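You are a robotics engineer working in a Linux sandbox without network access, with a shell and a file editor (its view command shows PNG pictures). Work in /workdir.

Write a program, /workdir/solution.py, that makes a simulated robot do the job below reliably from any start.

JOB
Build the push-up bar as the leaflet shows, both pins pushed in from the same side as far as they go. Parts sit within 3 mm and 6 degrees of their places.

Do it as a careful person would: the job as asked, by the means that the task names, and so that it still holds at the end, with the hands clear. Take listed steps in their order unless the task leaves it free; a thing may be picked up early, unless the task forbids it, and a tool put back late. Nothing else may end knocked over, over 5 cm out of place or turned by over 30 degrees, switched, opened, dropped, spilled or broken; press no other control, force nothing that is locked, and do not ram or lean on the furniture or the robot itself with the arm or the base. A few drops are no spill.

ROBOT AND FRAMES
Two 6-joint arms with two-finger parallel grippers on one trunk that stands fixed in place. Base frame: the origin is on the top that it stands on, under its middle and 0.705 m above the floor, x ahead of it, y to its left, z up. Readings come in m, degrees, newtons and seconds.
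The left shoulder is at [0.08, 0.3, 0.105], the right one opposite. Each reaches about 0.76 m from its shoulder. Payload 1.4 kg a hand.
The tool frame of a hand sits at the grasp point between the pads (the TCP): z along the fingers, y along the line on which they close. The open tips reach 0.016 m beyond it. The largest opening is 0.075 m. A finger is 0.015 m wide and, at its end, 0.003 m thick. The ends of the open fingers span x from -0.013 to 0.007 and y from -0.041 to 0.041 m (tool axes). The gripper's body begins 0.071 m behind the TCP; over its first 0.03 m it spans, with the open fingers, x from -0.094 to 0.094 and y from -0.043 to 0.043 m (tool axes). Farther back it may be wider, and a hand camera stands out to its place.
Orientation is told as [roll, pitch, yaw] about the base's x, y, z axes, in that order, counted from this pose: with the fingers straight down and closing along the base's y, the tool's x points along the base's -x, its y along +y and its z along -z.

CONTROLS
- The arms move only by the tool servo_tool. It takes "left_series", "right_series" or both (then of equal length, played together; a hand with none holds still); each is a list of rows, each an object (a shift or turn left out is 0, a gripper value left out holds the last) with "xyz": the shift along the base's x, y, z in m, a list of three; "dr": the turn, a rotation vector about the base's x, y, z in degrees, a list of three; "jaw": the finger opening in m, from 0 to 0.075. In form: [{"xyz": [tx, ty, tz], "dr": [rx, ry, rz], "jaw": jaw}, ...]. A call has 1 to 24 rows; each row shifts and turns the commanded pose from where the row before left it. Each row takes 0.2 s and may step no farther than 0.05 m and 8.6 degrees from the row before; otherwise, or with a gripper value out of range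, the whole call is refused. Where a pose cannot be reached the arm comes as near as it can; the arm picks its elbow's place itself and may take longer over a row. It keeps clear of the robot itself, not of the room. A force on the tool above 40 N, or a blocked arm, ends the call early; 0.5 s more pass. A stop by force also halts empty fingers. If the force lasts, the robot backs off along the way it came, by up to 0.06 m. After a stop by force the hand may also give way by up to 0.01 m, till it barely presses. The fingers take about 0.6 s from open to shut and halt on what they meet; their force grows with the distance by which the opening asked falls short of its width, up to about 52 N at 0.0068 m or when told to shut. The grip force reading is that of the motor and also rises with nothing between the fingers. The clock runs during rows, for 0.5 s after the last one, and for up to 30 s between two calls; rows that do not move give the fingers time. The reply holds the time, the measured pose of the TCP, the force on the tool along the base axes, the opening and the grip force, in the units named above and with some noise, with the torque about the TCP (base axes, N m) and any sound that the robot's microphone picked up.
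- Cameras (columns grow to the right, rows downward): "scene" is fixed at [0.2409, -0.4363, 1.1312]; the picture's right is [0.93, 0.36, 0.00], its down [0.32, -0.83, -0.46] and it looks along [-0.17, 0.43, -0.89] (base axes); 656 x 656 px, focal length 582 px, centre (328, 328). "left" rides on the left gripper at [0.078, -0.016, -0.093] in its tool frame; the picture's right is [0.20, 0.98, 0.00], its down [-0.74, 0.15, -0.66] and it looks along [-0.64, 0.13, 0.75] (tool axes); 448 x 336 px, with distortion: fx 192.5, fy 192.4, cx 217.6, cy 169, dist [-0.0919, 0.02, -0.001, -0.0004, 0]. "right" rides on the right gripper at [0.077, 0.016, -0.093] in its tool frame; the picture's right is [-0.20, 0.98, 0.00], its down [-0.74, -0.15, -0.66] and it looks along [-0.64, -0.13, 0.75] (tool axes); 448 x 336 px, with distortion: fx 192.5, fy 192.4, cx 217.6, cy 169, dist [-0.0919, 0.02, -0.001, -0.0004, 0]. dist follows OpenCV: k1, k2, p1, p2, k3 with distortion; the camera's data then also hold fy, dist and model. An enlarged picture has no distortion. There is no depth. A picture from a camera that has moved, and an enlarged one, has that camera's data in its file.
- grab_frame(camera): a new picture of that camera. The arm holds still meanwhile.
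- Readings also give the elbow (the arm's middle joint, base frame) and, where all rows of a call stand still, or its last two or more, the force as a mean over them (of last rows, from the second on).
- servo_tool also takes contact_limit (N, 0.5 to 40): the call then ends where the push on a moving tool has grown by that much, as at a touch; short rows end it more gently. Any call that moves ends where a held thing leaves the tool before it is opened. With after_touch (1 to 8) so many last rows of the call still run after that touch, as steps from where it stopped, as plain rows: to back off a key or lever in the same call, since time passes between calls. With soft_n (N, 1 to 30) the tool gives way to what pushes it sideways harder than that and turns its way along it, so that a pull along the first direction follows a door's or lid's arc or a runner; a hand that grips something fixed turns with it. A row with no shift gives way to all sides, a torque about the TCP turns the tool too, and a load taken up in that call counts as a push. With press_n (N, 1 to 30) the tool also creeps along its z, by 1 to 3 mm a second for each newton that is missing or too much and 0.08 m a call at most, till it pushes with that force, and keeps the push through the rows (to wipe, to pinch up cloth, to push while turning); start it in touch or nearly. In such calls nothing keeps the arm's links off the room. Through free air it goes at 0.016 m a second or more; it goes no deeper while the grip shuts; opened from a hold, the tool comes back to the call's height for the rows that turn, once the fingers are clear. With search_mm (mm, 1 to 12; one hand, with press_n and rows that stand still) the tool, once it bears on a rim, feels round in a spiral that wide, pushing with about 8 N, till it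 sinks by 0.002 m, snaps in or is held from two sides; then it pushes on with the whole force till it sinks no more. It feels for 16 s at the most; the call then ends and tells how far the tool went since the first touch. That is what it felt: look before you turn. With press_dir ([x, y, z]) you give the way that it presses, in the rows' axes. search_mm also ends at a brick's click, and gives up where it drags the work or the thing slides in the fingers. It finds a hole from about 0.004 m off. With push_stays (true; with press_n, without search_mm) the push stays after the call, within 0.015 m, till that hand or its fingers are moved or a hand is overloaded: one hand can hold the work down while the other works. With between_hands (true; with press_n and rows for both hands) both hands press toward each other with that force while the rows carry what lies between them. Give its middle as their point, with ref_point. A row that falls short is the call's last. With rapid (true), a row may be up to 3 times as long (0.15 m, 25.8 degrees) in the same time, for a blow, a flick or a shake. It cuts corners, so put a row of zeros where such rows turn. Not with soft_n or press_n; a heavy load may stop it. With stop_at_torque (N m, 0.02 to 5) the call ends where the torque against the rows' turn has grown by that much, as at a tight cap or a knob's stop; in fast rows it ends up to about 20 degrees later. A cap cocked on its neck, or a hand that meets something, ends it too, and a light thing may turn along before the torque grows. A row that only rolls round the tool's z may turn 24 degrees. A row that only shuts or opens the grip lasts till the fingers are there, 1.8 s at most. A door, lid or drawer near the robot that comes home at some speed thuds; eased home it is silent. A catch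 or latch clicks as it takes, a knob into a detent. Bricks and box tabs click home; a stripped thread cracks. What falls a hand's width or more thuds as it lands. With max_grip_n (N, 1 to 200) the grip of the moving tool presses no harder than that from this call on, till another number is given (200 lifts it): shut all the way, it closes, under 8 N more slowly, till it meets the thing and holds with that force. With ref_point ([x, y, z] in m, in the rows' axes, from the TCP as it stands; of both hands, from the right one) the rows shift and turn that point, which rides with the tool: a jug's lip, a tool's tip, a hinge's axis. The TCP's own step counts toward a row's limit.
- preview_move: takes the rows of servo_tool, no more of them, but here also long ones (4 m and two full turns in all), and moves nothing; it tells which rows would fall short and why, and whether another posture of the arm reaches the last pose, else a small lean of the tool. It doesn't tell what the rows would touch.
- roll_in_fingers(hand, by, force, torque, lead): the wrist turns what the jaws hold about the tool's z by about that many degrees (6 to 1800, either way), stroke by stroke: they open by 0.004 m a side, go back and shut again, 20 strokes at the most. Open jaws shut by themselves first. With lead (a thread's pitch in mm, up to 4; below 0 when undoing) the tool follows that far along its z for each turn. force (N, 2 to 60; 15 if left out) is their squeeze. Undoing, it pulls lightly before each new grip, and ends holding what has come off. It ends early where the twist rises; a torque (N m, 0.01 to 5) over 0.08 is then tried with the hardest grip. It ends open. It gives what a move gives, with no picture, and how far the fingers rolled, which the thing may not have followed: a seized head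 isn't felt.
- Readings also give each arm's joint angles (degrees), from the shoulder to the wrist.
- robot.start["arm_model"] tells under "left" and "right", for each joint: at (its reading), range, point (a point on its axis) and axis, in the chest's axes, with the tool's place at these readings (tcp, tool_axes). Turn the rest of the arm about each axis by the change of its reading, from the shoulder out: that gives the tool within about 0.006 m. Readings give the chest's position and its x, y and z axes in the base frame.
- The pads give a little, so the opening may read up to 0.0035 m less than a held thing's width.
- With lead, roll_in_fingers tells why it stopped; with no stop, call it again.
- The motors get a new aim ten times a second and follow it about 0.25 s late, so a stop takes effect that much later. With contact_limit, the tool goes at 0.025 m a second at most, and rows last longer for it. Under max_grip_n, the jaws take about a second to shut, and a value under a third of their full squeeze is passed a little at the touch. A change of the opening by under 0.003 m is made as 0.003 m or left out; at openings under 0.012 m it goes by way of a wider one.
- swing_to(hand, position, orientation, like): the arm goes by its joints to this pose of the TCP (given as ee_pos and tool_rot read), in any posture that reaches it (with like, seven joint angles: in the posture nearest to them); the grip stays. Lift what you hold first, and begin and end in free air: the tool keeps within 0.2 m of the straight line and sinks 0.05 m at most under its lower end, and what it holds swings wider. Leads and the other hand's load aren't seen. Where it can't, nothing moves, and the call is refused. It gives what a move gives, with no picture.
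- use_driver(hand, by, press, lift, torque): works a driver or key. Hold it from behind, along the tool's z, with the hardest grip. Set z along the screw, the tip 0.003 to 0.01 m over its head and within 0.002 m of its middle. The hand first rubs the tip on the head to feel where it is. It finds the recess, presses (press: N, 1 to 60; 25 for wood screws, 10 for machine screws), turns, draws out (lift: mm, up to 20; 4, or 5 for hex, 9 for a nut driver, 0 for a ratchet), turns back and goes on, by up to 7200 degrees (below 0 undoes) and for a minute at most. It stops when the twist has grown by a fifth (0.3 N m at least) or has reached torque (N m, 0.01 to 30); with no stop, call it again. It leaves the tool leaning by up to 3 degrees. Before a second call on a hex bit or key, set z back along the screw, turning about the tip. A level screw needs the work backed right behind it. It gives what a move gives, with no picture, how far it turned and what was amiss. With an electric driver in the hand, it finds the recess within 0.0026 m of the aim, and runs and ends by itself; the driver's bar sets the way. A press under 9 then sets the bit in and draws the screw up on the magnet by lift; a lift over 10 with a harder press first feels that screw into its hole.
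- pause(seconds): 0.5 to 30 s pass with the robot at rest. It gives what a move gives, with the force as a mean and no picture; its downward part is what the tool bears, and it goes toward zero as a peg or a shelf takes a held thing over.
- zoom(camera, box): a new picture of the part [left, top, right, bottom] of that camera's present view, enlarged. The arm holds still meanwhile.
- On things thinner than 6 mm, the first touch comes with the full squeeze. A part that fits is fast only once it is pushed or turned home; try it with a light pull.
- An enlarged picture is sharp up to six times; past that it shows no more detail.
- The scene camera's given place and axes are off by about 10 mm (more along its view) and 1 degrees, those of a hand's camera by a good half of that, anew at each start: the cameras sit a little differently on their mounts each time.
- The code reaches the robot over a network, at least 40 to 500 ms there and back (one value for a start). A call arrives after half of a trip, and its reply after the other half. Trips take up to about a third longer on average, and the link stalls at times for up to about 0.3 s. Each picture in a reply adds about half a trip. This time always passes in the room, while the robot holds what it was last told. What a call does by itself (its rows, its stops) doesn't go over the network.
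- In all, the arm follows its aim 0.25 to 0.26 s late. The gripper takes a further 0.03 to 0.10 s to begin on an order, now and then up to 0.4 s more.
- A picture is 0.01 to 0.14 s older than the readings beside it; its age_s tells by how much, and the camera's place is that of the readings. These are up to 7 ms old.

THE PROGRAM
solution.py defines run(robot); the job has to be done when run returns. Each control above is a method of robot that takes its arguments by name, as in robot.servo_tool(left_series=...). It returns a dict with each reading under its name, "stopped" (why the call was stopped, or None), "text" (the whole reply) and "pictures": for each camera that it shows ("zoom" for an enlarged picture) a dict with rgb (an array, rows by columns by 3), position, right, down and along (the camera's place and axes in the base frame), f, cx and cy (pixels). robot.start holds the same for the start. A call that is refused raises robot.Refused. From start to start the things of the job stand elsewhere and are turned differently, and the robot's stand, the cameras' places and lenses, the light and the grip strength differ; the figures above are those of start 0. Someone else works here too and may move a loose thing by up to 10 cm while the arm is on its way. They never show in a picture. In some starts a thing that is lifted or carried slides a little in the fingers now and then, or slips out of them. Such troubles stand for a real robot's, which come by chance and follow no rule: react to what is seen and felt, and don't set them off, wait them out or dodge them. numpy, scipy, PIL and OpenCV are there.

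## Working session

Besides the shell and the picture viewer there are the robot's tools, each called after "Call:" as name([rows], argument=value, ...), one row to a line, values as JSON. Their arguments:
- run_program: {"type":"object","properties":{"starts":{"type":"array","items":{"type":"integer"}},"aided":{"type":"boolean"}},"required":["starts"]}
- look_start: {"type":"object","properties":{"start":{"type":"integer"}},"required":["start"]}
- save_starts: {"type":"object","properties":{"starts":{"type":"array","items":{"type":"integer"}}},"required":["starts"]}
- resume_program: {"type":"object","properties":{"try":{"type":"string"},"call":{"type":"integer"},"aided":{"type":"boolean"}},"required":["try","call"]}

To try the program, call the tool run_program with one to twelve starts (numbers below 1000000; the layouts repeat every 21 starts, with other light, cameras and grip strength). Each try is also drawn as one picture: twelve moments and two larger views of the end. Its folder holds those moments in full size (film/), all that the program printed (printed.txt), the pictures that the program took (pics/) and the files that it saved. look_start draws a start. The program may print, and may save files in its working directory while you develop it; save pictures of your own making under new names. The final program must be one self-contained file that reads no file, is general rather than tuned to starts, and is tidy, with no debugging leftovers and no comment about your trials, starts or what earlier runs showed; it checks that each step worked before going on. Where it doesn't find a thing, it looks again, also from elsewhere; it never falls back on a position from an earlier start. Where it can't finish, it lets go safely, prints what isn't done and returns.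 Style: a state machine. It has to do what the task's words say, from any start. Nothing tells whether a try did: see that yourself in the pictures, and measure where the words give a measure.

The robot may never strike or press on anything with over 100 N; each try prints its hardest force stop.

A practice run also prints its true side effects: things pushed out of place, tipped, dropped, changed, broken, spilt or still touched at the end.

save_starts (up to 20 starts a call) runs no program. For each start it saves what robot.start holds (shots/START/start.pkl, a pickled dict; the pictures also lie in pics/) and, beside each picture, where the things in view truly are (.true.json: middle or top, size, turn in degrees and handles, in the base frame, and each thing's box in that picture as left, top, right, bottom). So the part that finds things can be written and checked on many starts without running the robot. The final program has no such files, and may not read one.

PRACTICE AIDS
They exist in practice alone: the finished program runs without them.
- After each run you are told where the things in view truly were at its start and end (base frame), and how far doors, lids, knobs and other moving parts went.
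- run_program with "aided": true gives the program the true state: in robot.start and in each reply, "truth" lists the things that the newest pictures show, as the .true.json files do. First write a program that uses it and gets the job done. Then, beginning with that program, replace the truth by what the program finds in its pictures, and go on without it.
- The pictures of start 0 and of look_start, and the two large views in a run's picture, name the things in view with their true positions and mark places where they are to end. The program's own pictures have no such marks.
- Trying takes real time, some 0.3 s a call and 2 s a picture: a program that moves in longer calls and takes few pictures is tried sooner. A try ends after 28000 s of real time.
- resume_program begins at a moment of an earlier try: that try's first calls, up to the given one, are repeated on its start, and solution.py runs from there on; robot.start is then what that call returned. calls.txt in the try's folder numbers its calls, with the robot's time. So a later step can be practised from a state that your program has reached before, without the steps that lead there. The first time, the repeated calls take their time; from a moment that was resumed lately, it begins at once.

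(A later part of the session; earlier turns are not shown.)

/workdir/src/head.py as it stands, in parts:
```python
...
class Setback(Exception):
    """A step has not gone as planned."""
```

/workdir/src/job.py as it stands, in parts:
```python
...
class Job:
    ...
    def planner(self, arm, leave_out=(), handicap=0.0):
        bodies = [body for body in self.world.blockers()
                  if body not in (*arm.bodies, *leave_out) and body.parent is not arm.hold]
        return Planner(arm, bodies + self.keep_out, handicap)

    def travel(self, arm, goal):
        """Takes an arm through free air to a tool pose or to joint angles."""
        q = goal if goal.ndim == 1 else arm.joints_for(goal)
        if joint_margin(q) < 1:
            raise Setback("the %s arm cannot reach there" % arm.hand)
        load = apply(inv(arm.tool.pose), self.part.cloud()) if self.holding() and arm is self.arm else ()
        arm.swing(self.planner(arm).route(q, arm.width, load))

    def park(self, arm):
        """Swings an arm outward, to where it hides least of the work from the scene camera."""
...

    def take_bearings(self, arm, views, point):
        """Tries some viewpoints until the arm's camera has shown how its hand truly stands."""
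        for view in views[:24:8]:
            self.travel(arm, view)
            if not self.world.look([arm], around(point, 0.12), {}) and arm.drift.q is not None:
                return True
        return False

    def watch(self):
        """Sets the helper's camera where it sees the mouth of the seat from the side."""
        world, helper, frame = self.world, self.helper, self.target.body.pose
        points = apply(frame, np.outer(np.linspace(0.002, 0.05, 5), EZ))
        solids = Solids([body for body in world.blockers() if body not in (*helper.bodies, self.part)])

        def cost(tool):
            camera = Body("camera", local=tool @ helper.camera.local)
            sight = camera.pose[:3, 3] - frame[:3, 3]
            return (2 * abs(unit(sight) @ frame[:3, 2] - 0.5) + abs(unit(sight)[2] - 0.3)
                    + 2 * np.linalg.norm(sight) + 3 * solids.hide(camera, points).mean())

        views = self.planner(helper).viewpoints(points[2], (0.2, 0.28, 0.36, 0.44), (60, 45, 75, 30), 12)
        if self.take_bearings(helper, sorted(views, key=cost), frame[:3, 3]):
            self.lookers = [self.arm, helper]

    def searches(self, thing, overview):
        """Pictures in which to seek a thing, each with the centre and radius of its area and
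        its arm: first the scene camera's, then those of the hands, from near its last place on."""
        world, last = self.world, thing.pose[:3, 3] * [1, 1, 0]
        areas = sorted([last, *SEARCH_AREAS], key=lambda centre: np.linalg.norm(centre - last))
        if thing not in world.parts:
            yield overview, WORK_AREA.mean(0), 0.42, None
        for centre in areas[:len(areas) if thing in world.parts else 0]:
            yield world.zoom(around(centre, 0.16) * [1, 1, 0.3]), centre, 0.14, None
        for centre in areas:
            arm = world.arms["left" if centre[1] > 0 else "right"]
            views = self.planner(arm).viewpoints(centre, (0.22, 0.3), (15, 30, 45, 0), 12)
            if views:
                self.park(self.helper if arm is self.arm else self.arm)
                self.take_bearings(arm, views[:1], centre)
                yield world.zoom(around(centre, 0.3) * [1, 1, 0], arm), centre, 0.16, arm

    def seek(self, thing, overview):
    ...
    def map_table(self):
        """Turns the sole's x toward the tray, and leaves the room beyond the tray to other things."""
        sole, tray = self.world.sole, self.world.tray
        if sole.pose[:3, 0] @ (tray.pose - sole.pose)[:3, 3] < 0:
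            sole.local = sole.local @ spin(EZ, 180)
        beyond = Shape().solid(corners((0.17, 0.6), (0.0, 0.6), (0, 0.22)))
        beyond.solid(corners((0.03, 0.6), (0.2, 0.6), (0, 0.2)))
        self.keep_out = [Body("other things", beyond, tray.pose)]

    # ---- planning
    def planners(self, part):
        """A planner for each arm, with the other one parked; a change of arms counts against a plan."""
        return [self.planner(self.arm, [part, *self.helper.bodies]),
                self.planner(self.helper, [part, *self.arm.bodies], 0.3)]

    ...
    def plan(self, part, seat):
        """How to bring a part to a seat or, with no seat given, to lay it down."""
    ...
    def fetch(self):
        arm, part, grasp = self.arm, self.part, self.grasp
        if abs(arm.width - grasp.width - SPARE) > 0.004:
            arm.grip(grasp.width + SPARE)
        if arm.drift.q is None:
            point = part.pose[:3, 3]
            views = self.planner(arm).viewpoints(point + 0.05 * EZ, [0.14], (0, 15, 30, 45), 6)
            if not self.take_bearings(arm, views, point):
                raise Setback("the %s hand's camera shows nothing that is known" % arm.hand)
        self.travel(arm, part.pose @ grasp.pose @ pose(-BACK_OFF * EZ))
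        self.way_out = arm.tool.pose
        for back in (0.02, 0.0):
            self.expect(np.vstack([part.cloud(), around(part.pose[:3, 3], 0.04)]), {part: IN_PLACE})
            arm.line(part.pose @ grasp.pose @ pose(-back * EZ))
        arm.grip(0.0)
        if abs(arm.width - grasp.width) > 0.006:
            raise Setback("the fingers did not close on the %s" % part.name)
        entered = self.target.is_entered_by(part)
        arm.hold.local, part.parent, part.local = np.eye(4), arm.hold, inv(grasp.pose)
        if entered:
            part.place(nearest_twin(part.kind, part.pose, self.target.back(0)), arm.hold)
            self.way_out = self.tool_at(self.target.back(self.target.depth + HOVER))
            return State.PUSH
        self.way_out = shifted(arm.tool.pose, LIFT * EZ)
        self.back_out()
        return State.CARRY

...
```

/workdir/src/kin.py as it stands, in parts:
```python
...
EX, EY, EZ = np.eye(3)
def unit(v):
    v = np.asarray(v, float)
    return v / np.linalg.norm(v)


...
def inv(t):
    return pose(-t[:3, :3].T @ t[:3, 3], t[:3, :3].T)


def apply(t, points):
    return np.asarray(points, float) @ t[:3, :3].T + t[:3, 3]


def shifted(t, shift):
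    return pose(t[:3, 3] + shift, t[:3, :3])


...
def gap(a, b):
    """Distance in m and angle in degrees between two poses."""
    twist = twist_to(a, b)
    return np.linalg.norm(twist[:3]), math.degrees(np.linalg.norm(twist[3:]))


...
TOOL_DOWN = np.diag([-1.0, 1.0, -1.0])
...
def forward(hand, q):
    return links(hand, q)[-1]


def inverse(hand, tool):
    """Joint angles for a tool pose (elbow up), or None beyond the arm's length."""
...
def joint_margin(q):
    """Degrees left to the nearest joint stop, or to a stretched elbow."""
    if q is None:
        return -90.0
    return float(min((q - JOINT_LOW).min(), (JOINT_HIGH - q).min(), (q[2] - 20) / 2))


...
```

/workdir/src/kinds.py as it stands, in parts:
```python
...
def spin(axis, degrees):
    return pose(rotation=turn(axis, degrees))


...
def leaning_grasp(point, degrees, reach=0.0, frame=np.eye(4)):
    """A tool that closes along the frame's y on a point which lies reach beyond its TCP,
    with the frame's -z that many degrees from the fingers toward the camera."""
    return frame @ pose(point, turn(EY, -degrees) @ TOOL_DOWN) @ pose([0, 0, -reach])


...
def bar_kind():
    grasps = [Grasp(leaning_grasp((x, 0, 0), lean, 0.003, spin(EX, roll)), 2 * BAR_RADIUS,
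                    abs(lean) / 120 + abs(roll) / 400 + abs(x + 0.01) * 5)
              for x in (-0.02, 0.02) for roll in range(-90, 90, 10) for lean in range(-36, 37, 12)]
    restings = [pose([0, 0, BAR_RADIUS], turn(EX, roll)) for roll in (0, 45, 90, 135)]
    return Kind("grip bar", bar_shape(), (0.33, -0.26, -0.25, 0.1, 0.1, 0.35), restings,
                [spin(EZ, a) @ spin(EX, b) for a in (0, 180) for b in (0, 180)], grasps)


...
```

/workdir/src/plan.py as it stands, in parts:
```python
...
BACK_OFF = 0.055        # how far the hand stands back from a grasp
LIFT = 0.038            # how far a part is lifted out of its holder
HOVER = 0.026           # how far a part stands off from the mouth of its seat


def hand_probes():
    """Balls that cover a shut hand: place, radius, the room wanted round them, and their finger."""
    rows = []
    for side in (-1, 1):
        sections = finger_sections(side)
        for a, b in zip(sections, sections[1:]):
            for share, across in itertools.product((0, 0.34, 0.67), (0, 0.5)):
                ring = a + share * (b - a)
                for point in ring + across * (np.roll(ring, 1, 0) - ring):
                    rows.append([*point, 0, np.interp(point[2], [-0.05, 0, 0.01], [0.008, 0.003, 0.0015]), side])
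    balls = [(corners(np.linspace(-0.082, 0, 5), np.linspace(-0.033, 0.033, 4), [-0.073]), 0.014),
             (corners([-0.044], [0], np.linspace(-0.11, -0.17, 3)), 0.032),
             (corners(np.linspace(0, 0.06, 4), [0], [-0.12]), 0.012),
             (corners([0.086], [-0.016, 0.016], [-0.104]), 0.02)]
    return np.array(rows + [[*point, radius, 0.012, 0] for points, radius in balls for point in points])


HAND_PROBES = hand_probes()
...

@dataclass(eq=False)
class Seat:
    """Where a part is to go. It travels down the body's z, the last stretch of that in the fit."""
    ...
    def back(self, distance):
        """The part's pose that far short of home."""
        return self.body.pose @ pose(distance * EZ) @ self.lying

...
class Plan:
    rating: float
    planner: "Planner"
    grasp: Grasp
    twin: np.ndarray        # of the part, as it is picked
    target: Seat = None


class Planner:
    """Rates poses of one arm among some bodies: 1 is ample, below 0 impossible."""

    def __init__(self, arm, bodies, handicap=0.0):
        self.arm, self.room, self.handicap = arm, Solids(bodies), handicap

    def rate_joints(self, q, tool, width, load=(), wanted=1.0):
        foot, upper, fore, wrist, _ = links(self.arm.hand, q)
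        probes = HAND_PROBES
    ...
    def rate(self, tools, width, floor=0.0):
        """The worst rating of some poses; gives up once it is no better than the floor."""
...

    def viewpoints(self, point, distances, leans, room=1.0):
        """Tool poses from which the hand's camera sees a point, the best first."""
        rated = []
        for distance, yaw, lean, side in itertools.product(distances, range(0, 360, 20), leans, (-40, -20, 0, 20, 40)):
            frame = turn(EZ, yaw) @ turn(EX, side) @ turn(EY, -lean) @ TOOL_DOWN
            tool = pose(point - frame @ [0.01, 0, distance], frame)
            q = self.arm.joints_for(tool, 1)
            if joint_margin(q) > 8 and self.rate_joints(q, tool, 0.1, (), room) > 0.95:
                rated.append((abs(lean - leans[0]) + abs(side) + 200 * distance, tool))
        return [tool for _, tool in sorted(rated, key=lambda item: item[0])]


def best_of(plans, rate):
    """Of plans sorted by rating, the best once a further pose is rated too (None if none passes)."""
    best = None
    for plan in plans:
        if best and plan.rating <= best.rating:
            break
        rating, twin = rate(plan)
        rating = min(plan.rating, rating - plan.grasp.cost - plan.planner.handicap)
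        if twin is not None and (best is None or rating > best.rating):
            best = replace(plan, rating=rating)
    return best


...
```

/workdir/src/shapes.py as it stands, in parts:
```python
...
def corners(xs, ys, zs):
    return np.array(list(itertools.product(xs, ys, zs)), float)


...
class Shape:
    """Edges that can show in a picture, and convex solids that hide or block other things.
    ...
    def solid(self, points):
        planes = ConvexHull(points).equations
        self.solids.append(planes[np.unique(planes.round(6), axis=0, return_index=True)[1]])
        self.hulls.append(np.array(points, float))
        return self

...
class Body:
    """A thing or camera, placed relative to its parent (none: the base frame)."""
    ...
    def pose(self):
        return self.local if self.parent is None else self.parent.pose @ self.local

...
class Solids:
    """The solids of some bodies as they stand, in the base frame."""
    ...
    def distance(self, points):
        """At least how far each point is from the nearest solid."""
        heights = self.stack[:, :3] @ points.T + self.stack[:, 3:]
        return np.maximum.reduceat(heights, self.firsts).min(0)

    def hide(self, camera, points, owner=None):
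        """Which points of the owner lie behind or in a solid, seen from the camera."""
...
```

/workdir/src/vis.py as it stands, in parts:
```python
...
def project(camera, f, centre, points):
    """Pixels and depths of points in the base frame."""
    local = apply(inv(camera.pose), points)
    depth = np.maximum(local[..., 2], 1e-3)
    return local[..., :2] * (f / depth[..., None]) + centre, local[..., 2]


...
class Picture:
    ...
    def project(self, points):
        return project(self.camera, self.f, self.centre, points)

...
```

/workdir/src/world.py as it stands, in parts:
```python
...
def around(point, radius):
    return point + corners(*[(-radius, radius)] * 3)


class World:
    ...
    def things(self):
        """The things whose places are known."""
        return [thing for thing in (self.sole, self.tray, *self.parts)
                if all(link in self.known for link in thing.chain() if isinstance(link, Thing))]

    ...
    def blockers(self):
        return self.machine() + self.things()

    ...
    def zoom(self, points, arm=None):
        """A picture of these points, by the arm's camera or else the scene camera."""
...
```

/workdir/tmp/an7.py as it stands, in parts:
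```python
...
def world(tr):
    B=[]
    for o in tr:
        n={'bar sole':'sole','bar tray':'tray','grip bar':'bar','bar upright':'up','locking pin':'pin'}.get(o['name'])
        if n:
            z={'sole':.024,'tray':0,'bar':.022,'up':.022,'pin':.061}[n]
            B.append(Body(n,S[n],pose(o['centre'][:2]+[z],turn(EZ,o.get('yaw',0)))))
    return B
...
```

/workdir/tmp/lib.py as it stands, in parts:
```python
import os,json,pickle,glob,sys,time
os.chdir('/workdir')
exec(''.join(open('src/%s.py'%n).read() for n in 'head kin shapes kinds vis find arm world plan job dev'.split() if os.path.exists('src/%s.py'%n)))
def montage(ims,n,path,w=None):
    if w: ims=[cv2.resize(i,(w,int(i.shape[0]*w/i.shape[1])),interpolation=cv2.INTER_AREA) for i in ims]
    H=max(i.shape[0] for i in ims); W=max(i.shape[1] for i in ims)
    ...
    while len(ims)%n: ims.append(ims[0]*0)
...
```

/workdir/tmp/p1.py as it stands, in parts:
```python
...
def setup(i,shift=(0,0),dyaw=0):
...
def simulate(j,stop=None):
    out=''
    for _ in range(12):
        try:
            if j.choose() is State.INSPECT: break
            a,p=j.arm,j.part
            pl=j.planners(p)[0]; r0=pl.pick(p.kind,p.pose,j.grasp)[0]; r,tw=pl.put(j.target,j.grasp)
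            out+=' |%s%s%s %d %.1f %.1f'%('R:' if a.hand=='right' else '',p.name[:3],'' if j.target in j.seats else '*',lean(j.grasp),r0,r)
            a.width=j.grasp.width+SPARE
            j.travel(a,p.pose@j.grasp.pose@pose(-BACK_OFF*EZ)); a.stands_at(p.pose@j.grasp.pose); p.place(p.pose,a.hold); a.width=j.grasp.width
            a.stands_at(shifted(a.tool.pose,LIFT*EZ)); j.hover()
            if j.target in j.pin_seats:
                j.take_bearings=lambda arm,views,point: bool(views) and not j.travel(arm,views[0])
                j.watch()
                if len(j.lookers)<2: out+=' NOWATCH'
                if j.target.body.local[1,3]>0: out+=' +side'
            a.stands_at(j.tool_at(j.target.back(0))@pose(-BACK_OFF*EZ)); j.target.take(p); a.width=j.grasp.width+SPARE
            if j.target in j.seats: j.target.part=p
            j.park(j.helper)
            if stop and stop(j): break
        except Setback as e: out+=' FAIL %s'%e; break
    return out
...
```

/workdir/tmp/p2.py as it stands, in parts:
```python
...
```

```bash
cd /workdir && python - <<'E'
s=open('src/plan.py').read()
a=s.index('@dataclass\nclass Plan:'); b=s.index('class Planner')
blk=s[a:b].replace('"Planner"','Planner'); s=s[:a]+s[b:]
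s=s.replace('def best_of(',blk+'def best_of(')
open('src/plan.py','w').write(s)
E
python tmp/p2.py 3 16 19 5
```

```text
3 sole [ 0.21 -0.04] 32 tray [0.42 0.2 ] 41
   left takes 12 (l0 r0 x-20 1.0) (l12 r0 x-19 1.0) (l-12 r0 x19 1.0) (l12 r0 x20 1.0) (l-24 r0 x-20 0.9) 
        gives 107 (l0 r-10 x-20 1.0) (l0 r10 x-20 1.0) (l0 r-20 x-20 0.9) (l0 r20 x-20 0.9) (l-12 r-10 x-20 1.0) (l12 r10 x-19 1.0) (l0 r-10 x20 1.0)
   right takes 0  
        gives 68 (l12 r0 x-19 0.7) (l0 r20 x-20 0.6) (l12 r10 x-19 0.7) (l24 r0 x-20 0.7) (l0 r30 x-20 0.6) (l12 r0 x20 0.7) (l12 r20 x-19 0.6)
      0 [59.34 21.6  84.03 74.36 90.   91.34]      24 [ 70.23  25.22  78.18  81.99 113.42 103.35]      48 [ 79.67  35.47  69.57  97.26 133.68 120.71]
      0 [ 72.67  24.49  79.97  75.54  90.   -75.33]      24 [ 61.91  21.24  83.74  73.28  66.06 -85.72]      48 [ 51.6   24.55  85.08  77.43  42.4  -99.52]
16 sole [0.23 0.  ] 38 tray [0.44 0.23] 45
   left takes 12 (l12 r0 x-19 1.0) (l12 r0 x20 1.0) (l24 r0 x-20 0.9) (l-24 r0 x20 1.0) (l24 r0 x20 1.0) 
        gives 111 (l0 r-10 x-20 1.0) (l0 r10 x-20 1.0) (l0 r-20 x-20 0.9) (l0 r20 x-20 0.9) (l-12 r-10 x-20 1.0) (l12 r10 x-19 1.0) (l0 r-10 x20 1.0)
   right takes 0  
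        gives 65 (l12 r0 x-19 0.7) (l12 r10 x-19 0.7) (l24 r0 x-20 0.7) (l12 r20 x-19 0.6) (l0 r40 x-20 0.5) (l24 r-10 x-20 0.7) (l24 r10 x-20 0.7)
      0 [52.47 15.93 91.62 72.45 90.   90.47]      24 [ 64.17  19.21  86.57  79.58 113.43 103.28]      48 [ 74.26  29.3   79.26  94.26 133.45 121.46]
      0 [ 66.78  18.56  88.17  73.27  90.   -75.22]      24 [ 55.23  15.59  91.25  71.72  66.04 -86.47]      48 [  44.18   19.61   92.04   76.95   42.59 -101.6 ]
19 sole [0.22 0.04] 32 tray [0.48 0.27] 45
   left takes 8 (l12 r0 x-19 1.0) (l24 r0 x-20 1.0) (l12 r0 x20 1.0) (l36 r0 x-20 1.0) (l24 r0 x20 1.0) 
        gives 106 (l0 r-10 x-20 1.0) (l0 r10 x-20 1.0) (l0 r-20 x-20 0.9) (l0 r20 x-20 0.9) (l-12 r-10 x-20 1.0) (l12 r-10 x-19 1.0) (l-12 r10 x-20 1.0)
   right takes 0  
        gives 69 (l12 r10 x-19 0.7) (l24 r0 x-20 0.7) (l0 r30 x-20 0.6) (l0 r20 x-20 0.5) (l12 r20 x-19 0.6) (l0 r40 x-20 0.5) (l24 r-10 x-20 0.7)
      0 [ 51.06   8.63 100.54  70.82  90.    83.06]      24 [ 64.26   9.25  99.04  74.49 113.85  96.85]      48 [ 76.05  17.55  95.53  85.91 134.96 115.96]
      0 [ 67.29   9.03 100.09  70.89  90.   -80.71]      24 [ 54.11   8.71  99.66  73.36  66.06 -94.26]      48 [  42.14   16.15   97.17   83.57   44.37 -113.  ]
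5 sole [ 0.16 -0.04] 35 tray [0.41 0.2 ] 50
   left takes 14 (l0 r0 x-20 1.0) (l-12 r0 x-20 1.0) (l12 r0 x-19 1.0) (l0 r0 x20 1.0) (l-24 r0 x-20 1.0) 
        gives 56 (l0 r-10 x-20 1.0) (l0 r10 x-20 1.0) (l0 r20 x-20 0.9) (l0 r-20 x-20 0.9) (l-12 r-10 x-20 1.0) (l12 r10 x-19 1.0) (l0 r-10 x20 1.0)
   right takes 1 (l36 r0 x-20 0.7) 
        gives 63 (l12 r0 x-19 0.7) (l0 r20 x-20 0.6) (l12 r10 x-19 0.7) (l24 r0 x-20 0.7) (l0 r30 x-20 0.6) (l12 r0 x20 0.7) (l12 r20 x-19 0.6)
      0 [ 66.89  16.47  90.92  72.61  90.   101.89]      24 [ 77.83  24.23  79.78  85.79 112.02 114.75]      48 [ 86.7   38.32  65.97 105.98 129.22 132.71]
      0 [ 80.17  22.86  82.28  74.86  90.   -64.83]      24 [ 69.54  15.45  91.54  66.63  66.81 -74.15]      48 [ 58.6   14.43  98.68  62.91  42.13 -84.63]
```

```bash
cd /workdir && cat > tmp/p3.py <<'E'
import sys; __name__='x'
exec(open('/workdir/tmp/p1.py').read())
j=setup(16); simulate(j,lambda j:j.seats[1].part); w=j.world; bar=w.parts[2]; seat=j.seats[2]
pl=j.planners(bar)[0]
for roll in (0,10):
  g=leaning_grasp((-.02,0,0),0,.003,spin(EX,roll))
  for tw in bar.kind.twins:
    T=seat.back(0)@tw@g; q=inverse('left',T)
    if T[2,2]>0: continue
    probes=HAND_PROBES; hand=apply(T,probes[:,:3]+np.outer(probes[:,5],EY)*.028); c=(pl.room.distance(hand)-probes[:,3])/probes[:,4]; k=c.argmin()
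    print(roll,q,[pl.rate([t],.056) for t in (T,T@pose(-BACK_OFF*EZ),shifted(T,.066*EZ))],c[k],probes[k],inverse('left',shifted(T,.066*EZ)))
E
python tmp/p3.py
```

```text
0 [55.79 16.06 90.77 73.17 90.   93.79] [1.0, 0.0089398444377764, -0.32956981557697773] 3.35 [-0.08 -0.03 -0.07  0.01  0.01  0.  ] [55.79 17.31 74.06 88.64 90.   93.79]
0 [ 63.62  17.5   88.9   73.61  90.   -78.38] [1.0, -0.05340137995006522, -0.39581844274236033] 3.35 [-0.08 -0.03 -0.07  0.01  0.01  0.  ] [ 63.62  18.9   71.94  89.17  90.   -78.38]
10 [55.49 25.78 78.26 85.94 89.39 93.44] [0.006978488104165237, -1.0, -1.0] 2.7762499471599273 [-0.08 -0.03 -0.07  0.01  0.01  0.  ] [ 55.49  28.18  59.52 102.28  89.39  93.44]
10 [ 64.68   8.5  100.84  60.9   92.18 -77.51] [1.0, 1.0, 1.0] 2.7762499471599273 [-0.08 -0.03 -0.07  0.01  0.01  0.  ] [ 64.68   9.01  85.21  76.02  92.18 -77.51]
```

```bash
cd /workdir && python - <<'E'
def sub(path, old, new):
    s=open(path).read(); assert s.count(old)==1,(path,old); open(path,'w').write(s.replace(old,new))
sub('src/kinds.py','lean, 0.003, spin(EX, roll))','lean, 0.007, spin(EX, roll))')
sub('src/kinds.py','for roll in range(-90, 90, 10) for lean','for roll in range(-90, 90, 6) for lean')
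s=open('src/plan.py').read()
a=s.index('    def viewpoints('); b=s.index('@dataclass\nclass Plan:')
s=s[:a]+'''    def viewpoints(self, point, cost):
        """Yields joint angles at which the hand's camera has a point in view and the arm has
        ample room, in the order of the cost, which is asked of the camera and the joint angles."""
        arm, views = self.arm, []
        joints = np.random.default_rng(0).uniform(*LOOKING, (8000, 6))
        tools = np.array([forward(arm.hand, q) for q in joints])
        points = apply(arm.tool.pose, np.einsum("nij,ni->nj", tools[:, :3, :3], point - tools[:, :3, 3]))
        rays, depth = project(arm.camera, 1.0, 0.0, points)
        good = (depth > 0.17) & (np.abs(rays) < [0.7, 0.6]).all(1) & (tools[:, 2, 2] < 0)
        hand = Solids([arm.tool, *arm.fingers])
        for shift in (*np.eye(3), *-np.eye(3)):
            good &= ~hand.hide(arm.camera, points + 0.12 * depth[:, None] * shift)
        for q, tool in zip(joints[good], tools[good]):
            views.append((cost(Body("camera", local=tool @ arm.camera.local), q), q, tool))
        for _, q, tool in sorted(views, key=lambda view: view[0]):
            if self.rate_joints(q, tool, arm.width, (), 10) > 0.95:
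                yield q


'''+s[b:]
s=s.replace('''HOVER = 0.026 ''','''HOVER = 0.026 ''').replace('''

def hand_probes''','''LOOKING = np.array([[-60, -25, 40, -40, 40, -100], [110, 80, 150, 76, 140, 100]])    # joint ranges


def hand_probes''',1)
open('src/plan.py','w').write(s)

sub('src/job.py','''    def take_bearings(self, arm, views, point):
        """Tries some viewpoints until the arm's camera has shown how its hand truly stands."""
        for view in views[:24:8]:
            self.travel(arm, view)
''','''    def take_bearings(self, arm, point, cost, tries=3):
        """Tries viewpoints for a point until the arm's camera has shown how its hand truly stands."""
        for view in itertools.islice(self.planner(arm).viewpoints(point, cost), tries):
            self.travel(arm, view)
''')
sub('src/job.py','''        def cost(tool):
            camera = Body("camera", local=tool @ helper.camera.local)
''','''        def cost(camera, _):
''')
sub('src/job.py','''        views = self.planner(helper).viewpoints(points[2], (0.2, 0.28, 0.36, 0.44), (60, 45, 75, 30), 12)
        if self.take_bearings(helper, sorted(views, key=cost), frame[:3, 3]):
''','''        if self.take_bearings(helper, points[2], cost):
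''')
sub('src/job.py','''            views = self.planner(arm).viewpoints(centre, (0.22, 0.3), (15, 30, 45, 0), 12)
            if views:
                self.park(self.helper if arm is self.arm else self.arm)
                self.take_bearings(arm, views[:1], centre)
                yield world.zoom(around(centre, 0.3) * [1, 1, 0], arm), centre, 0.16, arm
''','''            self.park(self.helper if arm is self.arm else self.arm)
            self.take_bearings(arm, centre, lambda camera, _: gap(camera.pose, pose(centre + 0.35 * EZ))[0], 1)
            yield world.zoom(around(centre, 0.3) * [1, 1, 0], arm), centre, 0.16, arm
''')
sub('src/job.py','''        if arm.drift.q is None:
            point = part.pose[:3, 3]
            views = self.planner(arm).viewpoints(point + 0.05 * EZ, [0.14], (0, 15, 30, 45), 6)
            if not self.take_bearings(arm, views, point):
                raise Setback("the %s hand's camera shows nothing that is known" % arm.hand)
''','''        joints = inverse(arm.hand, part.pose @ grasp.pose)
        if arm.drift.q is None and not self.take_bearings(
                arm, part.pose[:3, 3], lambda _, q: np.linalg.norm(q - joints)):
            raise Setback("the %s hand's camera shows nothing that is known" % arm.hand)
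''')
sub('src/job.py','''        self.keep_out = [Body("other things", beyond, tray.pose)]
''','''        behind = Shape().solid(corners((-0.6, -0.05), (-0.25, 0.2), (0, 0.3)))
        self.keep_out = [Body("other things", beyond, tray.pose), Body("leaflet", behind)]
''')
sub('src/job.py','''and leaves the room beyond the tray to other things.''','''and leaves the room beyond the tray and
        behind the pole to other things.''')
s=open('tmp/p1.py').read()
s=s.replace("j.take_bearings=lambda arm,views,point: bool(views) and not j.travel(arm,views[0])\n","j.world.look=lambda arms,*a:setattr(arms[0].drift,'q',arms[0].q)\n")
s=s.replace("if len(j.lookers)<2: out+=' NOWATCH'","""if len(j.lookers)<2: out+=' NOWATCH'
                else:
                    c=apply(inv(j.target.body.pose),j.helper.camera.pose[:3,3]); d=np.linalg.norm(c); out+=' W(d%.2f ax%.1f el%d)'%(d,c[2]/d,math.degrees(math.asin((j.helper.camera.pose[2,3]-.102)/d)))""")
open('tmp/p1.py','w').write(s)
E
(python tmp/p1.py 0 1 2 3 4 5 6 7 8 9 > tmp/o1 2>&1 & python tmp/p1.py 10 11 12 13 14 15 16 17 18 19 > tmp/o2 2>&1; wait; cat tmp/o1 tmp/o2 | sed 's/1\.0 1\.0/ok/g')
```

```text
 0 |upr 27 ok |upr 27 ok |gri 24 ok |pin* -52 1.0 0.7 |pin 90 1.0 0.8 NOWATCH |pin* 60 ok |pin 97 1.0 0.8 W(d0.28 ax0.5 el47) 7s
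 1 |upr 27 ok |upr 18 ok |gri 24 ok |pin* 60 ok |pin 90 1.0 0.9 NOWATCH |pin* -52 1.0 0.7 |pin 97 0.8 0.9 W(d0.37 ax0.5 el3) 7s
 2 |upr 27 ok |upr 27 ok |gri 24 ok |pin* 60 ok |pin 90 1.0 0.9 W(d0.30 ax0.4 el26) |pin* -52 1.0 0.7 |pin 97 0.8 0.9 W(d0.36 ax0.4 el4) 7s
 3 |upr 27 ok |upr 27 ok |gri 0 0.9 0.9 |R:pin 60 1.0 0.6 W(d0.43 ax-0.1 el20) |pin* -52 1.0 0.7 |R:pin -45 0.4 1.0 W(d0.24 ax-0.6 el20) 7s
 4 |upr 27 ok |upr 27 ok |gri 0 0.9 0.9 |pin* 60 ok |pin 90 0.9 0.8 NOWATCH |pin* -52 1.0 0.7 |pin 97 0.6 0.5 W(d0.37 ax0.4 el33) 8s
 5 |upr 27 ok |upr 27 ok |gri 0 0.9 0.9 |pin* 60 ok |pin 97 1.0 0.7 NOWATCH |pin* 60 ok |pin 104 1.0 0.7 NOWATCH 8s
 6 |upr 27 0.9 1.0 |upr 27 ok |gri -12 ok |R:pin 60 1.0 0.9 W(d0.31 ax-0.0 el36) |pin* 60 ok |pin 104 1.0 0.7 NOWATCH 6s
 7 |upr 27 ok |upr 27 ok |gri 12 ok |pin* 60 ok |pin 97 1.0 0.9 NOWATCH |pin* 60 ok |pin 97 1.0 0.9 W(d0.30 ax0.5 el4) 7s
 8 |upr 9 ok |upr 27 ok |gri 0 0.9 0.9 |pin* 60 1.0 0.9 |pin 97 0.3 0.6 NOWATCH |pin* -52 1.0 0.7 |pin 90 0.9 0.8 W(d0.49 ax0.9 el11) 8s
 9 |upr 27 ok |upr 27 ok |gri 12 ok |pin* 60 ok |pin 97 1.0 0.9 NOWATCH |pin* 60 ok |pin 97 1.0 0.9 W(d0.32 ax0.5 el38) 7s
10 |upr 27 ok |upr 27 ok |gri 0 0.9 0.9 |pin* 60 ok |pin 90 1.0 0.9 NOWATCH |pin* -52 1.0 0.7 |pin 97 0.9 0.7 W(d0.35 ax0.4 el21) 7s
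11 |upr 27 ok |upr 27 ok |gri 0 0.9 0.9 |pin* 60 ok |pin 97 1.0 0.9 NOWATCH |pin* 60 ok |pin 104 0.8 0.7 NOWATCH 8s
12 |upr 27 ok |upr 27 ok |gri 12 ok |pin* 60 ok |pin 97 1.0 0.9 NOWATCH |pin* 60 ok |pin 90 1.0 0.9 W(d0.32 ax0.5 el-2) 8s
13 |upr 27 ok |upr 27 ok |gri 12 1.0 0.9 |pin* 60 ok |pin 97 1.0 0.9 NOWATCH |pin* 60 ok |pin 90 1.0 0.9 W(d0.30 ax0.5 el43) 8s
14 |upr 18 ok |upr 27 ok |gri 0 0.9 0.9 |pin* 60 1.0 0.6 |pin 97 0.7 0.5 NOWATCH |pin* -52 1.0 0.7 |pin 97 1.0 0.9 W(d0.50 ax0.7 el1) 8s
15 |upr 27 ok |upr 27 ok |gri 12 ok |R:pin 60 1.0 0.3 W(d0.45 ax0.1 el20) |pin* 60 ok |pin 97 1.0 0.8 W(d0.26 ax0.4 el27) 6s
16 |upr 27 ok |upr 27 ok |gri 0 0.9 0.9 |pin* -45 1.0 0.7 |R:pin 90 0.7 0.9 W(d0.39 ax-0.0 el23) |pin* -52 1.0 0.7 |pin 104 0.6 0.7 NOWATCH 12s
17 |upr 27 ok |upr 27 ok |gri 0 0.9 0.9 |pin* 60 ok |pin 104 1.0 0.6 NOWATCH |pin* 60 ok |R:pin -60 0.8 0.8 W(d0.23 ax-0.3 el15) 8s
18 |upr 27 ok |upr 27 ok |gri 0 0.9 0.9 |pin* 60 ok |pin 97 1.0 0.7 NOWATCH |pin* 60 ok |pin 104 1.0 0.7 NOWATCH 7s
19 |upr 27 ok |upr 27 ok |gri 0 0.9 0.9 |pin* 60 ok |pin 97 0.6 0.9 NOWATCH |pin* -52 1.0 0.7 |pin 97 0.8 0.9 NOWATCH 5s
```

```bash
cd /workdir && cat > tmp/p4.py <<'E'
import sys; __name__='x'
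exec(open('/workdir/tmp/p1.py').read())
for i in (0,7):
    j=setup(i); _w=Job.watch
    def watch(self):
        pl=self.planner(self.helper); seen=[]
        rj=pl.rate_joints
        pl.rate_joints=lambda *a:(seen.append(rj(*a)),seen[-1])[1]
        pt=apply(self.target.body.pose,[0,0,.026]); v=list(pl.viewpoints(pt,lambda c,q:0))
        print(i,pt,'good',len(seen),'pass',len(v),np.sort(seen)[-5:])
    j.watch=types_watch=watch.__get__(j)
    simulate(j)
E
python tmp/p4.py
```

```text
0 [ 0.15 -0.17  0.1 ] good 0 pass 0 []
0 [ 0.29 -0.01  0.1 ] good 52 pass 8 [1. 1. 1. 1. 1.]
7 [ 0.21 -0.13  0.1 ] good 6 pass 0 [-0.6  -0.34 -0.32 -0.09 -0.03]
7 [0.3  0.06 0.1 ] good 69 pass 25 [1. 1. 1. 1. 1.]
```

```bash
cd /workdir && python - <<'E'
s=open('src/plan.py').read()
a=s.index('    def viewpoints('); b=s.index('@dataclass\nclass Plan:')
s=s[:a]+'''    def viewpoints(self, point, cost):
        """Yields joint angles at which the hand's camera has a point in view and the arm has
        ample room, in the order of the cost, which is asked of the camera and the joint angles."""
        arm, chance, views = self.arm, np.random.default_rng(0), []
        across, down, depth = chance.uniform([-0.7, -0.6, 0.17], [0.7, 0.4, 0.42], (20000, 3)).T
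        seen = apply(arm.camera.pose, np.c_[across * depth, down * depth, depth])
        hand, margins = Solids([arm.tool, *arm.fingers]), 0.12 * np.vstack([np.eye(3), -np.eye(3)])
        hidden = np.any([hand.hide(arm.camera, seen + np.outer(depth, shift)) for shift in margins], axis=0)
        seen = apply(inv(arm.tool.pose), seen[~hidden])
        turns = chance.uniform([0, 0, 0], [360, 85, 360], (len(seen), 3))
        for frame, offset in zip(Rotation.from_euler("zyz", turns, degrees=True).as_matrix() @ TOOL_DOWN, seen):
            tool = pose(point - frame @ offset, frame)
            q = inverse(arm.hand, tool)
            if joint_margin(q) > 10:
                views.append((cost(Body("camera", local=tool @ arm.camera.local), q), q, tool))
        for _, q, tool in sorted(views, key=lambda view: view[0]):
            if self.rate_joints(q, tool, arm.width, (), 10) > 0.95:
                yield q


'''+s[b:]
a=s.index('LOOKING ='); s=s[:a]+s[s.index('\n',a)+1:]
open('src/plan.py','w').write(s)
E
python tmp/p4.py; (python tmp/p1.py 0 1 2 3 4 5 6 7 8 9 > tmp/o1 2>&1 & python tmp/p1.py 10 11 12 13 14 15 16 17 18 19 > tmp/o2 2>&1; wait; cat tmp/o1 tmp/o2 | sed 's/1\.0 1\.0/ok/g' | cut -d'|' -f1,5-)
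```

```text
0 [ 0.15 -0.17  0.1 ] good 50 pass 0 [0.49 0.51 0.56 0.75 0.82]
0 [ 0.29 -0.01  0.1 ] good 734 pass 140 [1. 1. 1. 1. 1.]
7 [ 0.21 -0.13  0.1 ] good 198 pass 14 [1. 1. 1. 1. 1.]
7 [0.3  0.06 0.1 ] good 895 pass 214 [1. 1. 1. 1. 1.]
 0 |pin* -52 1.0 0.7 |pin 90 1.0 0.8 NOWATCH |pin* 60 ok |pin 97 1.0 0.8 W(d0.26 ax0.5 el17) 6s
 1 |pin* 60 ok |pin 90 1.0 0.9 W(d0.25 ax0.5 el31) |pin* -52 1.0 0.7 |pin 97 0.8 0.9 W(d0.31 ax0.5 el25) 6s
 2 |pin* 60 ok |pin 90 1.0 0.9 W(d0.32 ax0.5 el13) |pin* -52 1.0 0.7 |pin 97 0.8 0.9 W(d0.33 ax0.5 el19) 6s
 3 |R:pin 60 1.0 0.6 W(d0.30 ax0.4 el21) |pin* -52 1.0 0.7 |R:pin -45 0.4 1.0 W(d0.26 ax0.2 el31) 6s
 4 |pin* 60 ok |pin 90 0.9 0.8 W(d0.28 ax0.5 el25) |pin* -52 1.0 0.7 |pin 97 0.6 0.5 W(d0.33 ax0.5 el24) 6s
 5 |pin* 60 ok |pin 97 1.0 0.7 NOWATCH |pin* 60 ok |pin 104 1.0 0.7 W(d0.50 ax-0.1 el50) 7s
 6 |R:pin 60 1.0 0.9 W(d0.34 ax0.5 el8) |pin* 60 ok |pin 104 1.0 0.7 W(d0.37 ax0.2 el17) 6s
 7 |pin* 60 ok |pin 97 1.0 0.9 W(d0.34 ax0.6 el25) |pin* 60 ok |pin 97 1.0 0.9 W(d0.25 ax0.6 el14) 7s
 8 |pin* 60 1.0 0.9 |pin 97 0.3 0.6 W(d0.46 ax0.2 el43) |pin* -52 1.0 0.7 |pin 90 0.9 0.8 W(d0.38 ax0.4 el13) 7s
 9 |pin* 60 ok |pin 97 1.0 0.9 NOWATCH |pin* 60 ok |pin 97 1.0 0.9 W(d0.28 ax0.5 el17) 7s
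10 |pin* 60 ok |pin 90 1.0 0.9 W(d0.24 ax0.5 el47) |pin* -52 1.0 0.7 |pin 97 0.9 0.7 W(d0.33 ax0.5 el14) 7s
11 |pin* 60 ok |pin 97 1.0 0.9 NOWATCH |pin* 60 ok |pin 104 0.8 0.7 W(d0.30 ax0.3 el10) 7s
12 |pin* 60 ok |pin 97 1.0 0.9 NOWATCH |pin* 60 ok |pin 90 1.0 0.9 W(d0.27 ax0.6 el19) 7s
13 |pin* 60 ok |pin 97 1.0 0.9 NOWATCH |pin* 60 ok |pin 90 1.0 0.9 W(d0.33 ax0.4 el15) 7s
14 |pin* 60 1.0 0.6 |pin 97 0.7 0.5 NOWATCH |pin* -52 1.0 0.7 |pin 97 1.0 0.9 W(d0.32 ax0.2 el12) 7s
15 |R:pin 60 1.0 0.3 W(d0.33 ax0.5 el13) |pin* 60 ok |pin 97 1.0 0.8 W(d0.29 ax0.5 el19) 5s
16 |pin* -45 1.0 0.7 |R:pin 90 0.7 0.9 W(d0.29 ax0.2 el24) |pin* -52 1.0 0.7 |pin 104 0.6 0.7 W(d0.33 ax0.2 el13) 11s
17 |pin* 60 ok |pin 104 1.0 0.6 NOWATCH |pin* 60 ok |R:pin -60 0.8 0.8 W(d0.27 ax0.1 el-1) 7s
18 |pin* 60 ok |pin 97 1.0 0.7 NOWATCH |pin* 60 ok |pin 104 1.0 0.7 W(d0.49 ax0.0 el67) 7s
19 |pin* 60 ok |pin 97 0.6 0.9 W(d0.41 ax0.1 el52) |pin* -52 1.0 0.7 |pin 97 0.8 0.9 W(d0.41 ax0.2 el23) 6s
```

```bash
cd /workdir && grep -n "" runs/012_start1/printed.txt | sed -n '/FETCH #128/,$p' | cut -c1-250 | head -24; echo; cut -c1-250 runs/013_start1/printed.txt | head -16
```

```text
73:FETCH #128 t=178
74:  look#131 [l f353 sol 0.39/26 tra 0.88/207 pin 0.56/110] [s f5231 tra 0.97/308 pin 0.69/171] dtool [-0.33 -0.11 0.32 -0.08 -0.23 0.12] dpin [ 0.29 0.22 0.45 -0.34 0.17 -0.02] 1.0s
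75:  look#134 [l f305 sol 0.68/29 tra 0.87/237 pin 0.52/107] [s f5231 tra 0.98/289 pin 0.75/120] dtool [ 0.81 -0.93 -0.78 0.04 0.02 -0.11] 0.7s
76:CARRY #139 t=194
77:  look#141 [l f277 sol 1.00/83 upr 0.62/23 pin 0.80/89] dtool [-0.69 2.22 1.  -0.2 -0.16 -0.12] dhold [-0.4  0.04 -0.94 0.01 0.47 -0.84] 0.3s
78:INSERT #141 t=200
79:  look#143 [l f312 sol 1.00/72 upr 0.82/92 gri 0.80/55 pin 0.84/99] dtool [-0.21 -1.13 -0.34 -0.49 0.04 -0.14] 0.3s
80:  peck 0 [ 1.29  0.83 54.05 -0.69  0.47 -0.12] aim [0. 0. 0.] [8.0, -5.5, 2.0]
81:  look#145 [l f409 sol 1.00/45 upr 0.06/103 gri 0.07/53 pin 0.91/109] dtool [ 0.01 0.01 -0.  0.  0.  0. ] dhold [ 0.17 0.01 -0.23 0.01 -0.34 0.04] 0.6s
82:   seen [ 1.58  1.15 53.94 -1.04  0.64 -0.25]
83:  look#147 [l f325 sol 1.00/65 upr 0.80/98 gri 0.42/59 pin 0.83/105] dtool [ 0.9 -1.26 0.05 -0.01 -0.17 0.19] dsole [ 0.72 -0.53 -0.05 0.03 -0.  0.23] 0.7s
84:  peck 1 [ 1.74 -1.66 55.18 -1.26  0.29  0.57] aim [-0.95 -0.69  0.  ] [7.8, -5.6, 2.2]
85:  look#149 [l f397 sol 0.03/44 upr 0.19/105 gri 0.04/53 pin 0.91/104] dtool [ 0.01 0.  -0.01 0.  0.  0. ] 0.6s
86:   seen [ 1.85 -1.59 55.09 -1.43  0.38  0.5 ]
87:  look#151 [l f312 sol 1.00/74 upr 0.37/92 gri 0.86/60 pin 0.84/101] dtool [-0.06 -0.05 -0.08 0.01 0.05 -0.06] 0.3s
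88:  peck 2 [ 1.59 -2.19 54.79 -1.04  0.25  0.54] aim [-2.06  0.26  0.  ] [7.1, -5.4, 1.0]
89:  look#153 [l f397 sol 0.04/44 upr 0.17/105 gri 0.04/53 pin 0.90/105] dtool [ 0.  0.01 -0.  -0.  -0.  0. ] 0.6s
90:   seen [ 2.11 -1.65 54.57 -1.28  0.33  0.45]
91:  look#155 [l f316 sol 1.00/66 upr 0.49/94 gri 0.83/61 pin 0.85/102] dtool [ 0.19 0.14 -0.22 0.02 0.04 -0.07] 0.3s
92:  peck 3 [ 1.52  0.2  55.17 -0.77  0.15  0.62] aim [-3.33  1.25  0.  ] [7.8, -6.5, 1.6]
93:  look#157 [l f406 sol 1.00/49 upr 0.35/97 gri 0.79/49 pin 0.91/111] dtool [-0.97 0.72 -0.75 0.01 0.15 -0.08] dsole [-0.6  0.6 -0.01 -0.01 -0.01 -0.19] 0.6s
94:   seen [ 3.69  0.99 56.72 -0.69  0.37  0.49]
95:  look#159 [l f306 sol 1.00/71 upr 0.54/95 gri 0.78/63 pin 0.86/97] dtool [ 0.77 -0.99 0.12 -0.04 -0.01 0.04] dsole [ 0.58 -0.45 -0.02 0.01 0.  0.19] 0.4s
96:  peck 4 [-1.4  -1.38 54.62 -1.01  0.52  0.49] aim [-5.54  0.66  0.  ] [8.0, -5.8, 2.5]

CHOOSE #103 t=143
  plan pin -> tray z in part [ 0.87  0.   -0.5 ] q [-15.   1. 134. -10.  62. -18.] 0.9s
FETCH #103 t=143
  look#107 [l f383 tra 0.95/408 pin 0.90/78 pin 0.68/64] [s f3079 tra 0.89/627 pin 0.94/60 pin 0.99/60] dtool [-0.99 -1.02 0.86 0.17 0.14 0.16] dpin [-0.01 -0.05 -0.32 -0.04 0.03 0.07] ERRpin [ 0.6 0.3 -0. ] t180 0.2s
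  look#110 [l f311 tra 0.94/487 pin 0.80/72 pin 0.71/59] [s f3095 tra 0.89/626 pin 0.96/59 pin 0.96/61] dtool [ 0.87 1.25 -0.47 -0.1  0.  -0.22] ERRpin [0.8 0.4 0. ] t180 1.0s
CARRY #115 t=162
  look#119 [l f333 tra 0.98/180 pin 0.83/90] [s f3079 tra 0.91/566 pin 0.70/76] dtool [-0.69 0.96 2.77 0.  -0.3 -0.14] dhold [-0.39 -0.28 -0.09 0.26 -1.17 -0.36] ERRpin [ 0.9 -0.2 -0.4] t97 0.9s
LAY #119 t=168
  look#122 [l f306 tra 0.96/179 pin 0.70/83] [s f3095 tra 0.90/537 pin 0.61/73] dtool [ 0.41 -1.  -0.24 0.12 -0.05 0.11] dhold [-0.96 0.34 1.19 0.18 0.86 -0.35] ERRpin [ 0.6 -0.9 -0.8] t94 0.6s
RELEASE #123 t=174
  look#128 [l f380 tra 0.99/164 pin 0.58/105] [s f3095 tra 0.87/607 pin 0.74/113] dtool [-0.23 1.87 0.51 -0.04 -0.05 0.01] dpin [ 1.08 -0.66 1.82 1.87 -0.43 0.07] ERRpin [ 0.8 -0.2 0.4] t95 0.8s
  released True [ 1.08 -0.66  1.82  1.87 -0.43  0.07]
CHOOSE #128 t=179
  plan pin -> pin z in part [ 1.  0. -0.] q [ 17.  37.  78.  65.  84. -93.] 0.4s
FETCH #128 t=179
  look#131 [l f354 sol 0.47/31 tra 0.92/242 pin 0.72/109] [s f3111 sol 0.78/26 tra 0.92/425 pin 0.70/104] dtool [-0.03 1.22 -0.45 0.41 -0.17 0.19] dpin [-0.07 0.13 0.1 -0.89 -1.03 -0.01] ERRupr [ 1.3 -0.6 0.4] t0 ERRpin [ 0.6 -0.2 0.2] t95 1.0s
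```

View /workdir/runs/014_start1/look_166.jpg

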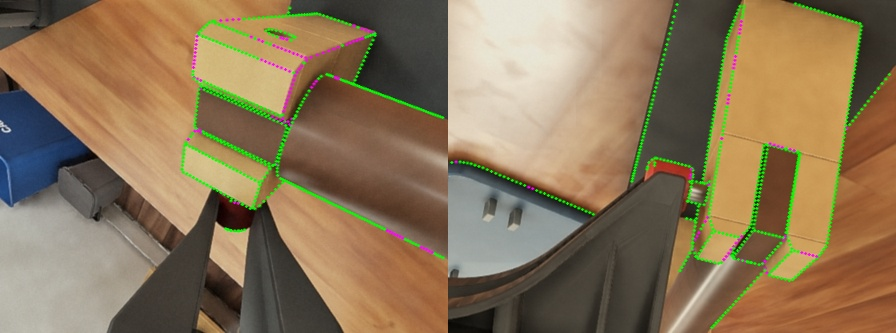

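```bash
cd /workdir && cat > tmp/p4.py <<'E'
import sys; A=sys.argv[1:]; __name__='x'
exec(open('/workdir/tmp/p1.py').read())
for i in map(int,A):
    j=setup(i)
    def watch(self):
        if self.target is not self.pin_seats[0]: return
        pl=self.planner(self.helper); arm=self.helper; frame=self.target.body.pose; point=apply(frame,[0,0,.026])
        points = apply(frame, np.outer(np.linspace(0.002, 0.05, 5), EZ))
        solids = Solids([b for b in self.world.blockers() if b not in (*arm.bodies, self.part)])
        chance=np.random.default_rng(0)
        across, down, depth = chance.uniform([-0.9, -0.7, 0.1], [0.9, 0.4, 0.5], (100000, 3)).T
        seen = apply(arm.camera.pose, np.c_[across * depth, down * depth, depth])
        hand, margins = Solids([arm.tool, *arm.fingers]), 0.1 * np.vstack([np.eye(3), -np.eye(3)])
        hidden = np.any([hand.hide(arm.camera, seen + np.outer(depth, shift)) for shift in margins], axis=0)
        seen = apply(inv(arm.tool.pose), seen[~hidden]); turns = chance.uniform([0, 0, 0], [360, 100, 360], (len(seen), 3)); out=[]
        for fr, offset in zip(Rotation.from_euler("zyz", turns, degrees=True).as_matrix() @ TOOL_DOWN, seen):
            tool = pose(point - fr @ offset, fr); q = inverse(arm.hand, tool)
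            if joint_margin(q) > 4:
                cam=Body('c',local=tool@arm.camera.local); s=cam.pose[:3,3]-frame[:3,3]; u=unit(s)
                if u[2]<.75 and -.1<u@frame[:3,2]<.9 and solids.hide(cam,points).mean()<.3:
                    jm=joint_margin; globals()['joint_margin']=lambda q:99
                    r=pl.rate_joints(q,tool,arm.width,(),10); globals()['joint_margin']=jm
                    if r>.3: out.append((min(r,jm(q)/10),r,jm(q),np.linalg.norm(s),u@frame[:3,2],u[2],q))
        out.sort(key=lambda o:-o[0]); print(i,point,len(out))
        for o in out[:2]: print('    clear %.0f margin %.0f d%.2f ax%.1f up%.1f'%(o[1]*36,*o[2:6]),o[6].round())
    j.watch=watch.__get__(j)
    simulate(j,lambda j:j.seats[3].part)
E
(python tmp/p4.py 0 5 9 11 12 > tmp/o1 2>&1 & python tmp/p4.py 13 14 17 18 19 > tmp/o2 2>&1; wait; cat tmp/o1 tmp/o2)
```

```text
0 [ 0.15 -0.17  0.1 ] 36
    clear 36 margin 16 d0.40 ax0.9 up0.3 [-73.  -6. 128.  71.  53. 102.]
    clear 36 margin 18 d0.21 ax-0.1 up0.7 [ 65. -52. 115.  70.  84.  17.]
5 [ 0.1  -0.15  0.1 ] 9
    clear 18 margin 11 d0.21 ax0.4 up0.7 [ 72. -45. 117.  77.  61. -10.]
    clear 17 margin 10 d0.20 ax0.6 up0.7 [106. -45. 120.  78. 106. -22.]
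9 [ 0.14 -0.16  0.1 ] 13
    clear 36 margin 7 d0.44 ax0.6 up0.2 [-121.    5.  124.   81.   64.   84.]
    clear 24 margin 18 d0.31 ax0.6 up0.7 [ 37. -60. 112.  70.  84. -85.]
11 [ 0.14 -0.11  0.1 ] 37
    clear 31 margin 17 d0.25 ax0.2 up0.7 [ 69. -37. 115.  71.  63.  18.]
    clear 29 margin 25 d0.24 ax0.2 up0.7 [ 35. -56. 120.  63.  48.  17.]
12 [ 0.16 -0.18  0.1 ] 29
    clear 36 margin 11 d0.42 ax0.8 up0.3 [-63.   8. 113.  75.  56. 107.]
    clear 35 margin 9 d0.36 ax0.8 up0.2 [-69.  10. 124.  79.  59.  96.]
13 [ 0.18 -0.2   0.1 ] 52
    clear 36 margin 17 d0.32 ax0.6 up0.4 [-71.  -2. 136.  71.  37.  84.]
    clear 36 margin 9 d0.38 ax0.6 up0.7 [-52. -17. 114.  65.  45. 109.]
14 [ 0.17 -0.05  0.1 ] 66
    clear 36 margin 30 d0.42 ax0.2 up0.7 [ 80. -49. 100.  58.  75.  69.]
    clear 29 margin 8 d0.30 ax0.6 up0.5 [ 94. -39. 115.  80.  99. -13.]
17 [ 0.08 -0.16  0.1 ] 1
    clear 36 margin 4 d0.42 ax0.7 up0.2 [-139.  -15.  113.   84.  107.  103.]
18 [ 0.09 -0.15  0.1 ] 2
    clear 18 margin 18 d0.20 ax0.4 up0.7 [ 71. -48. 117.  70.  71.   7.]
    clear 17 margin 24 d0.21 ax0.4 up0.6 [ 97. -63. 125.  64.  92.  26.]
19 [ 0.16 -0.06  0.1 ] 100
    clear 36 margin 15 d0.28 ax0.7 up0.4 [ 62. -55. 120.  73.  69. -38.]
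    clear 36 margin 10 d0.31 ax0.6 up0.6 [ 64. -46. 104.  78.  88. -18.]
```

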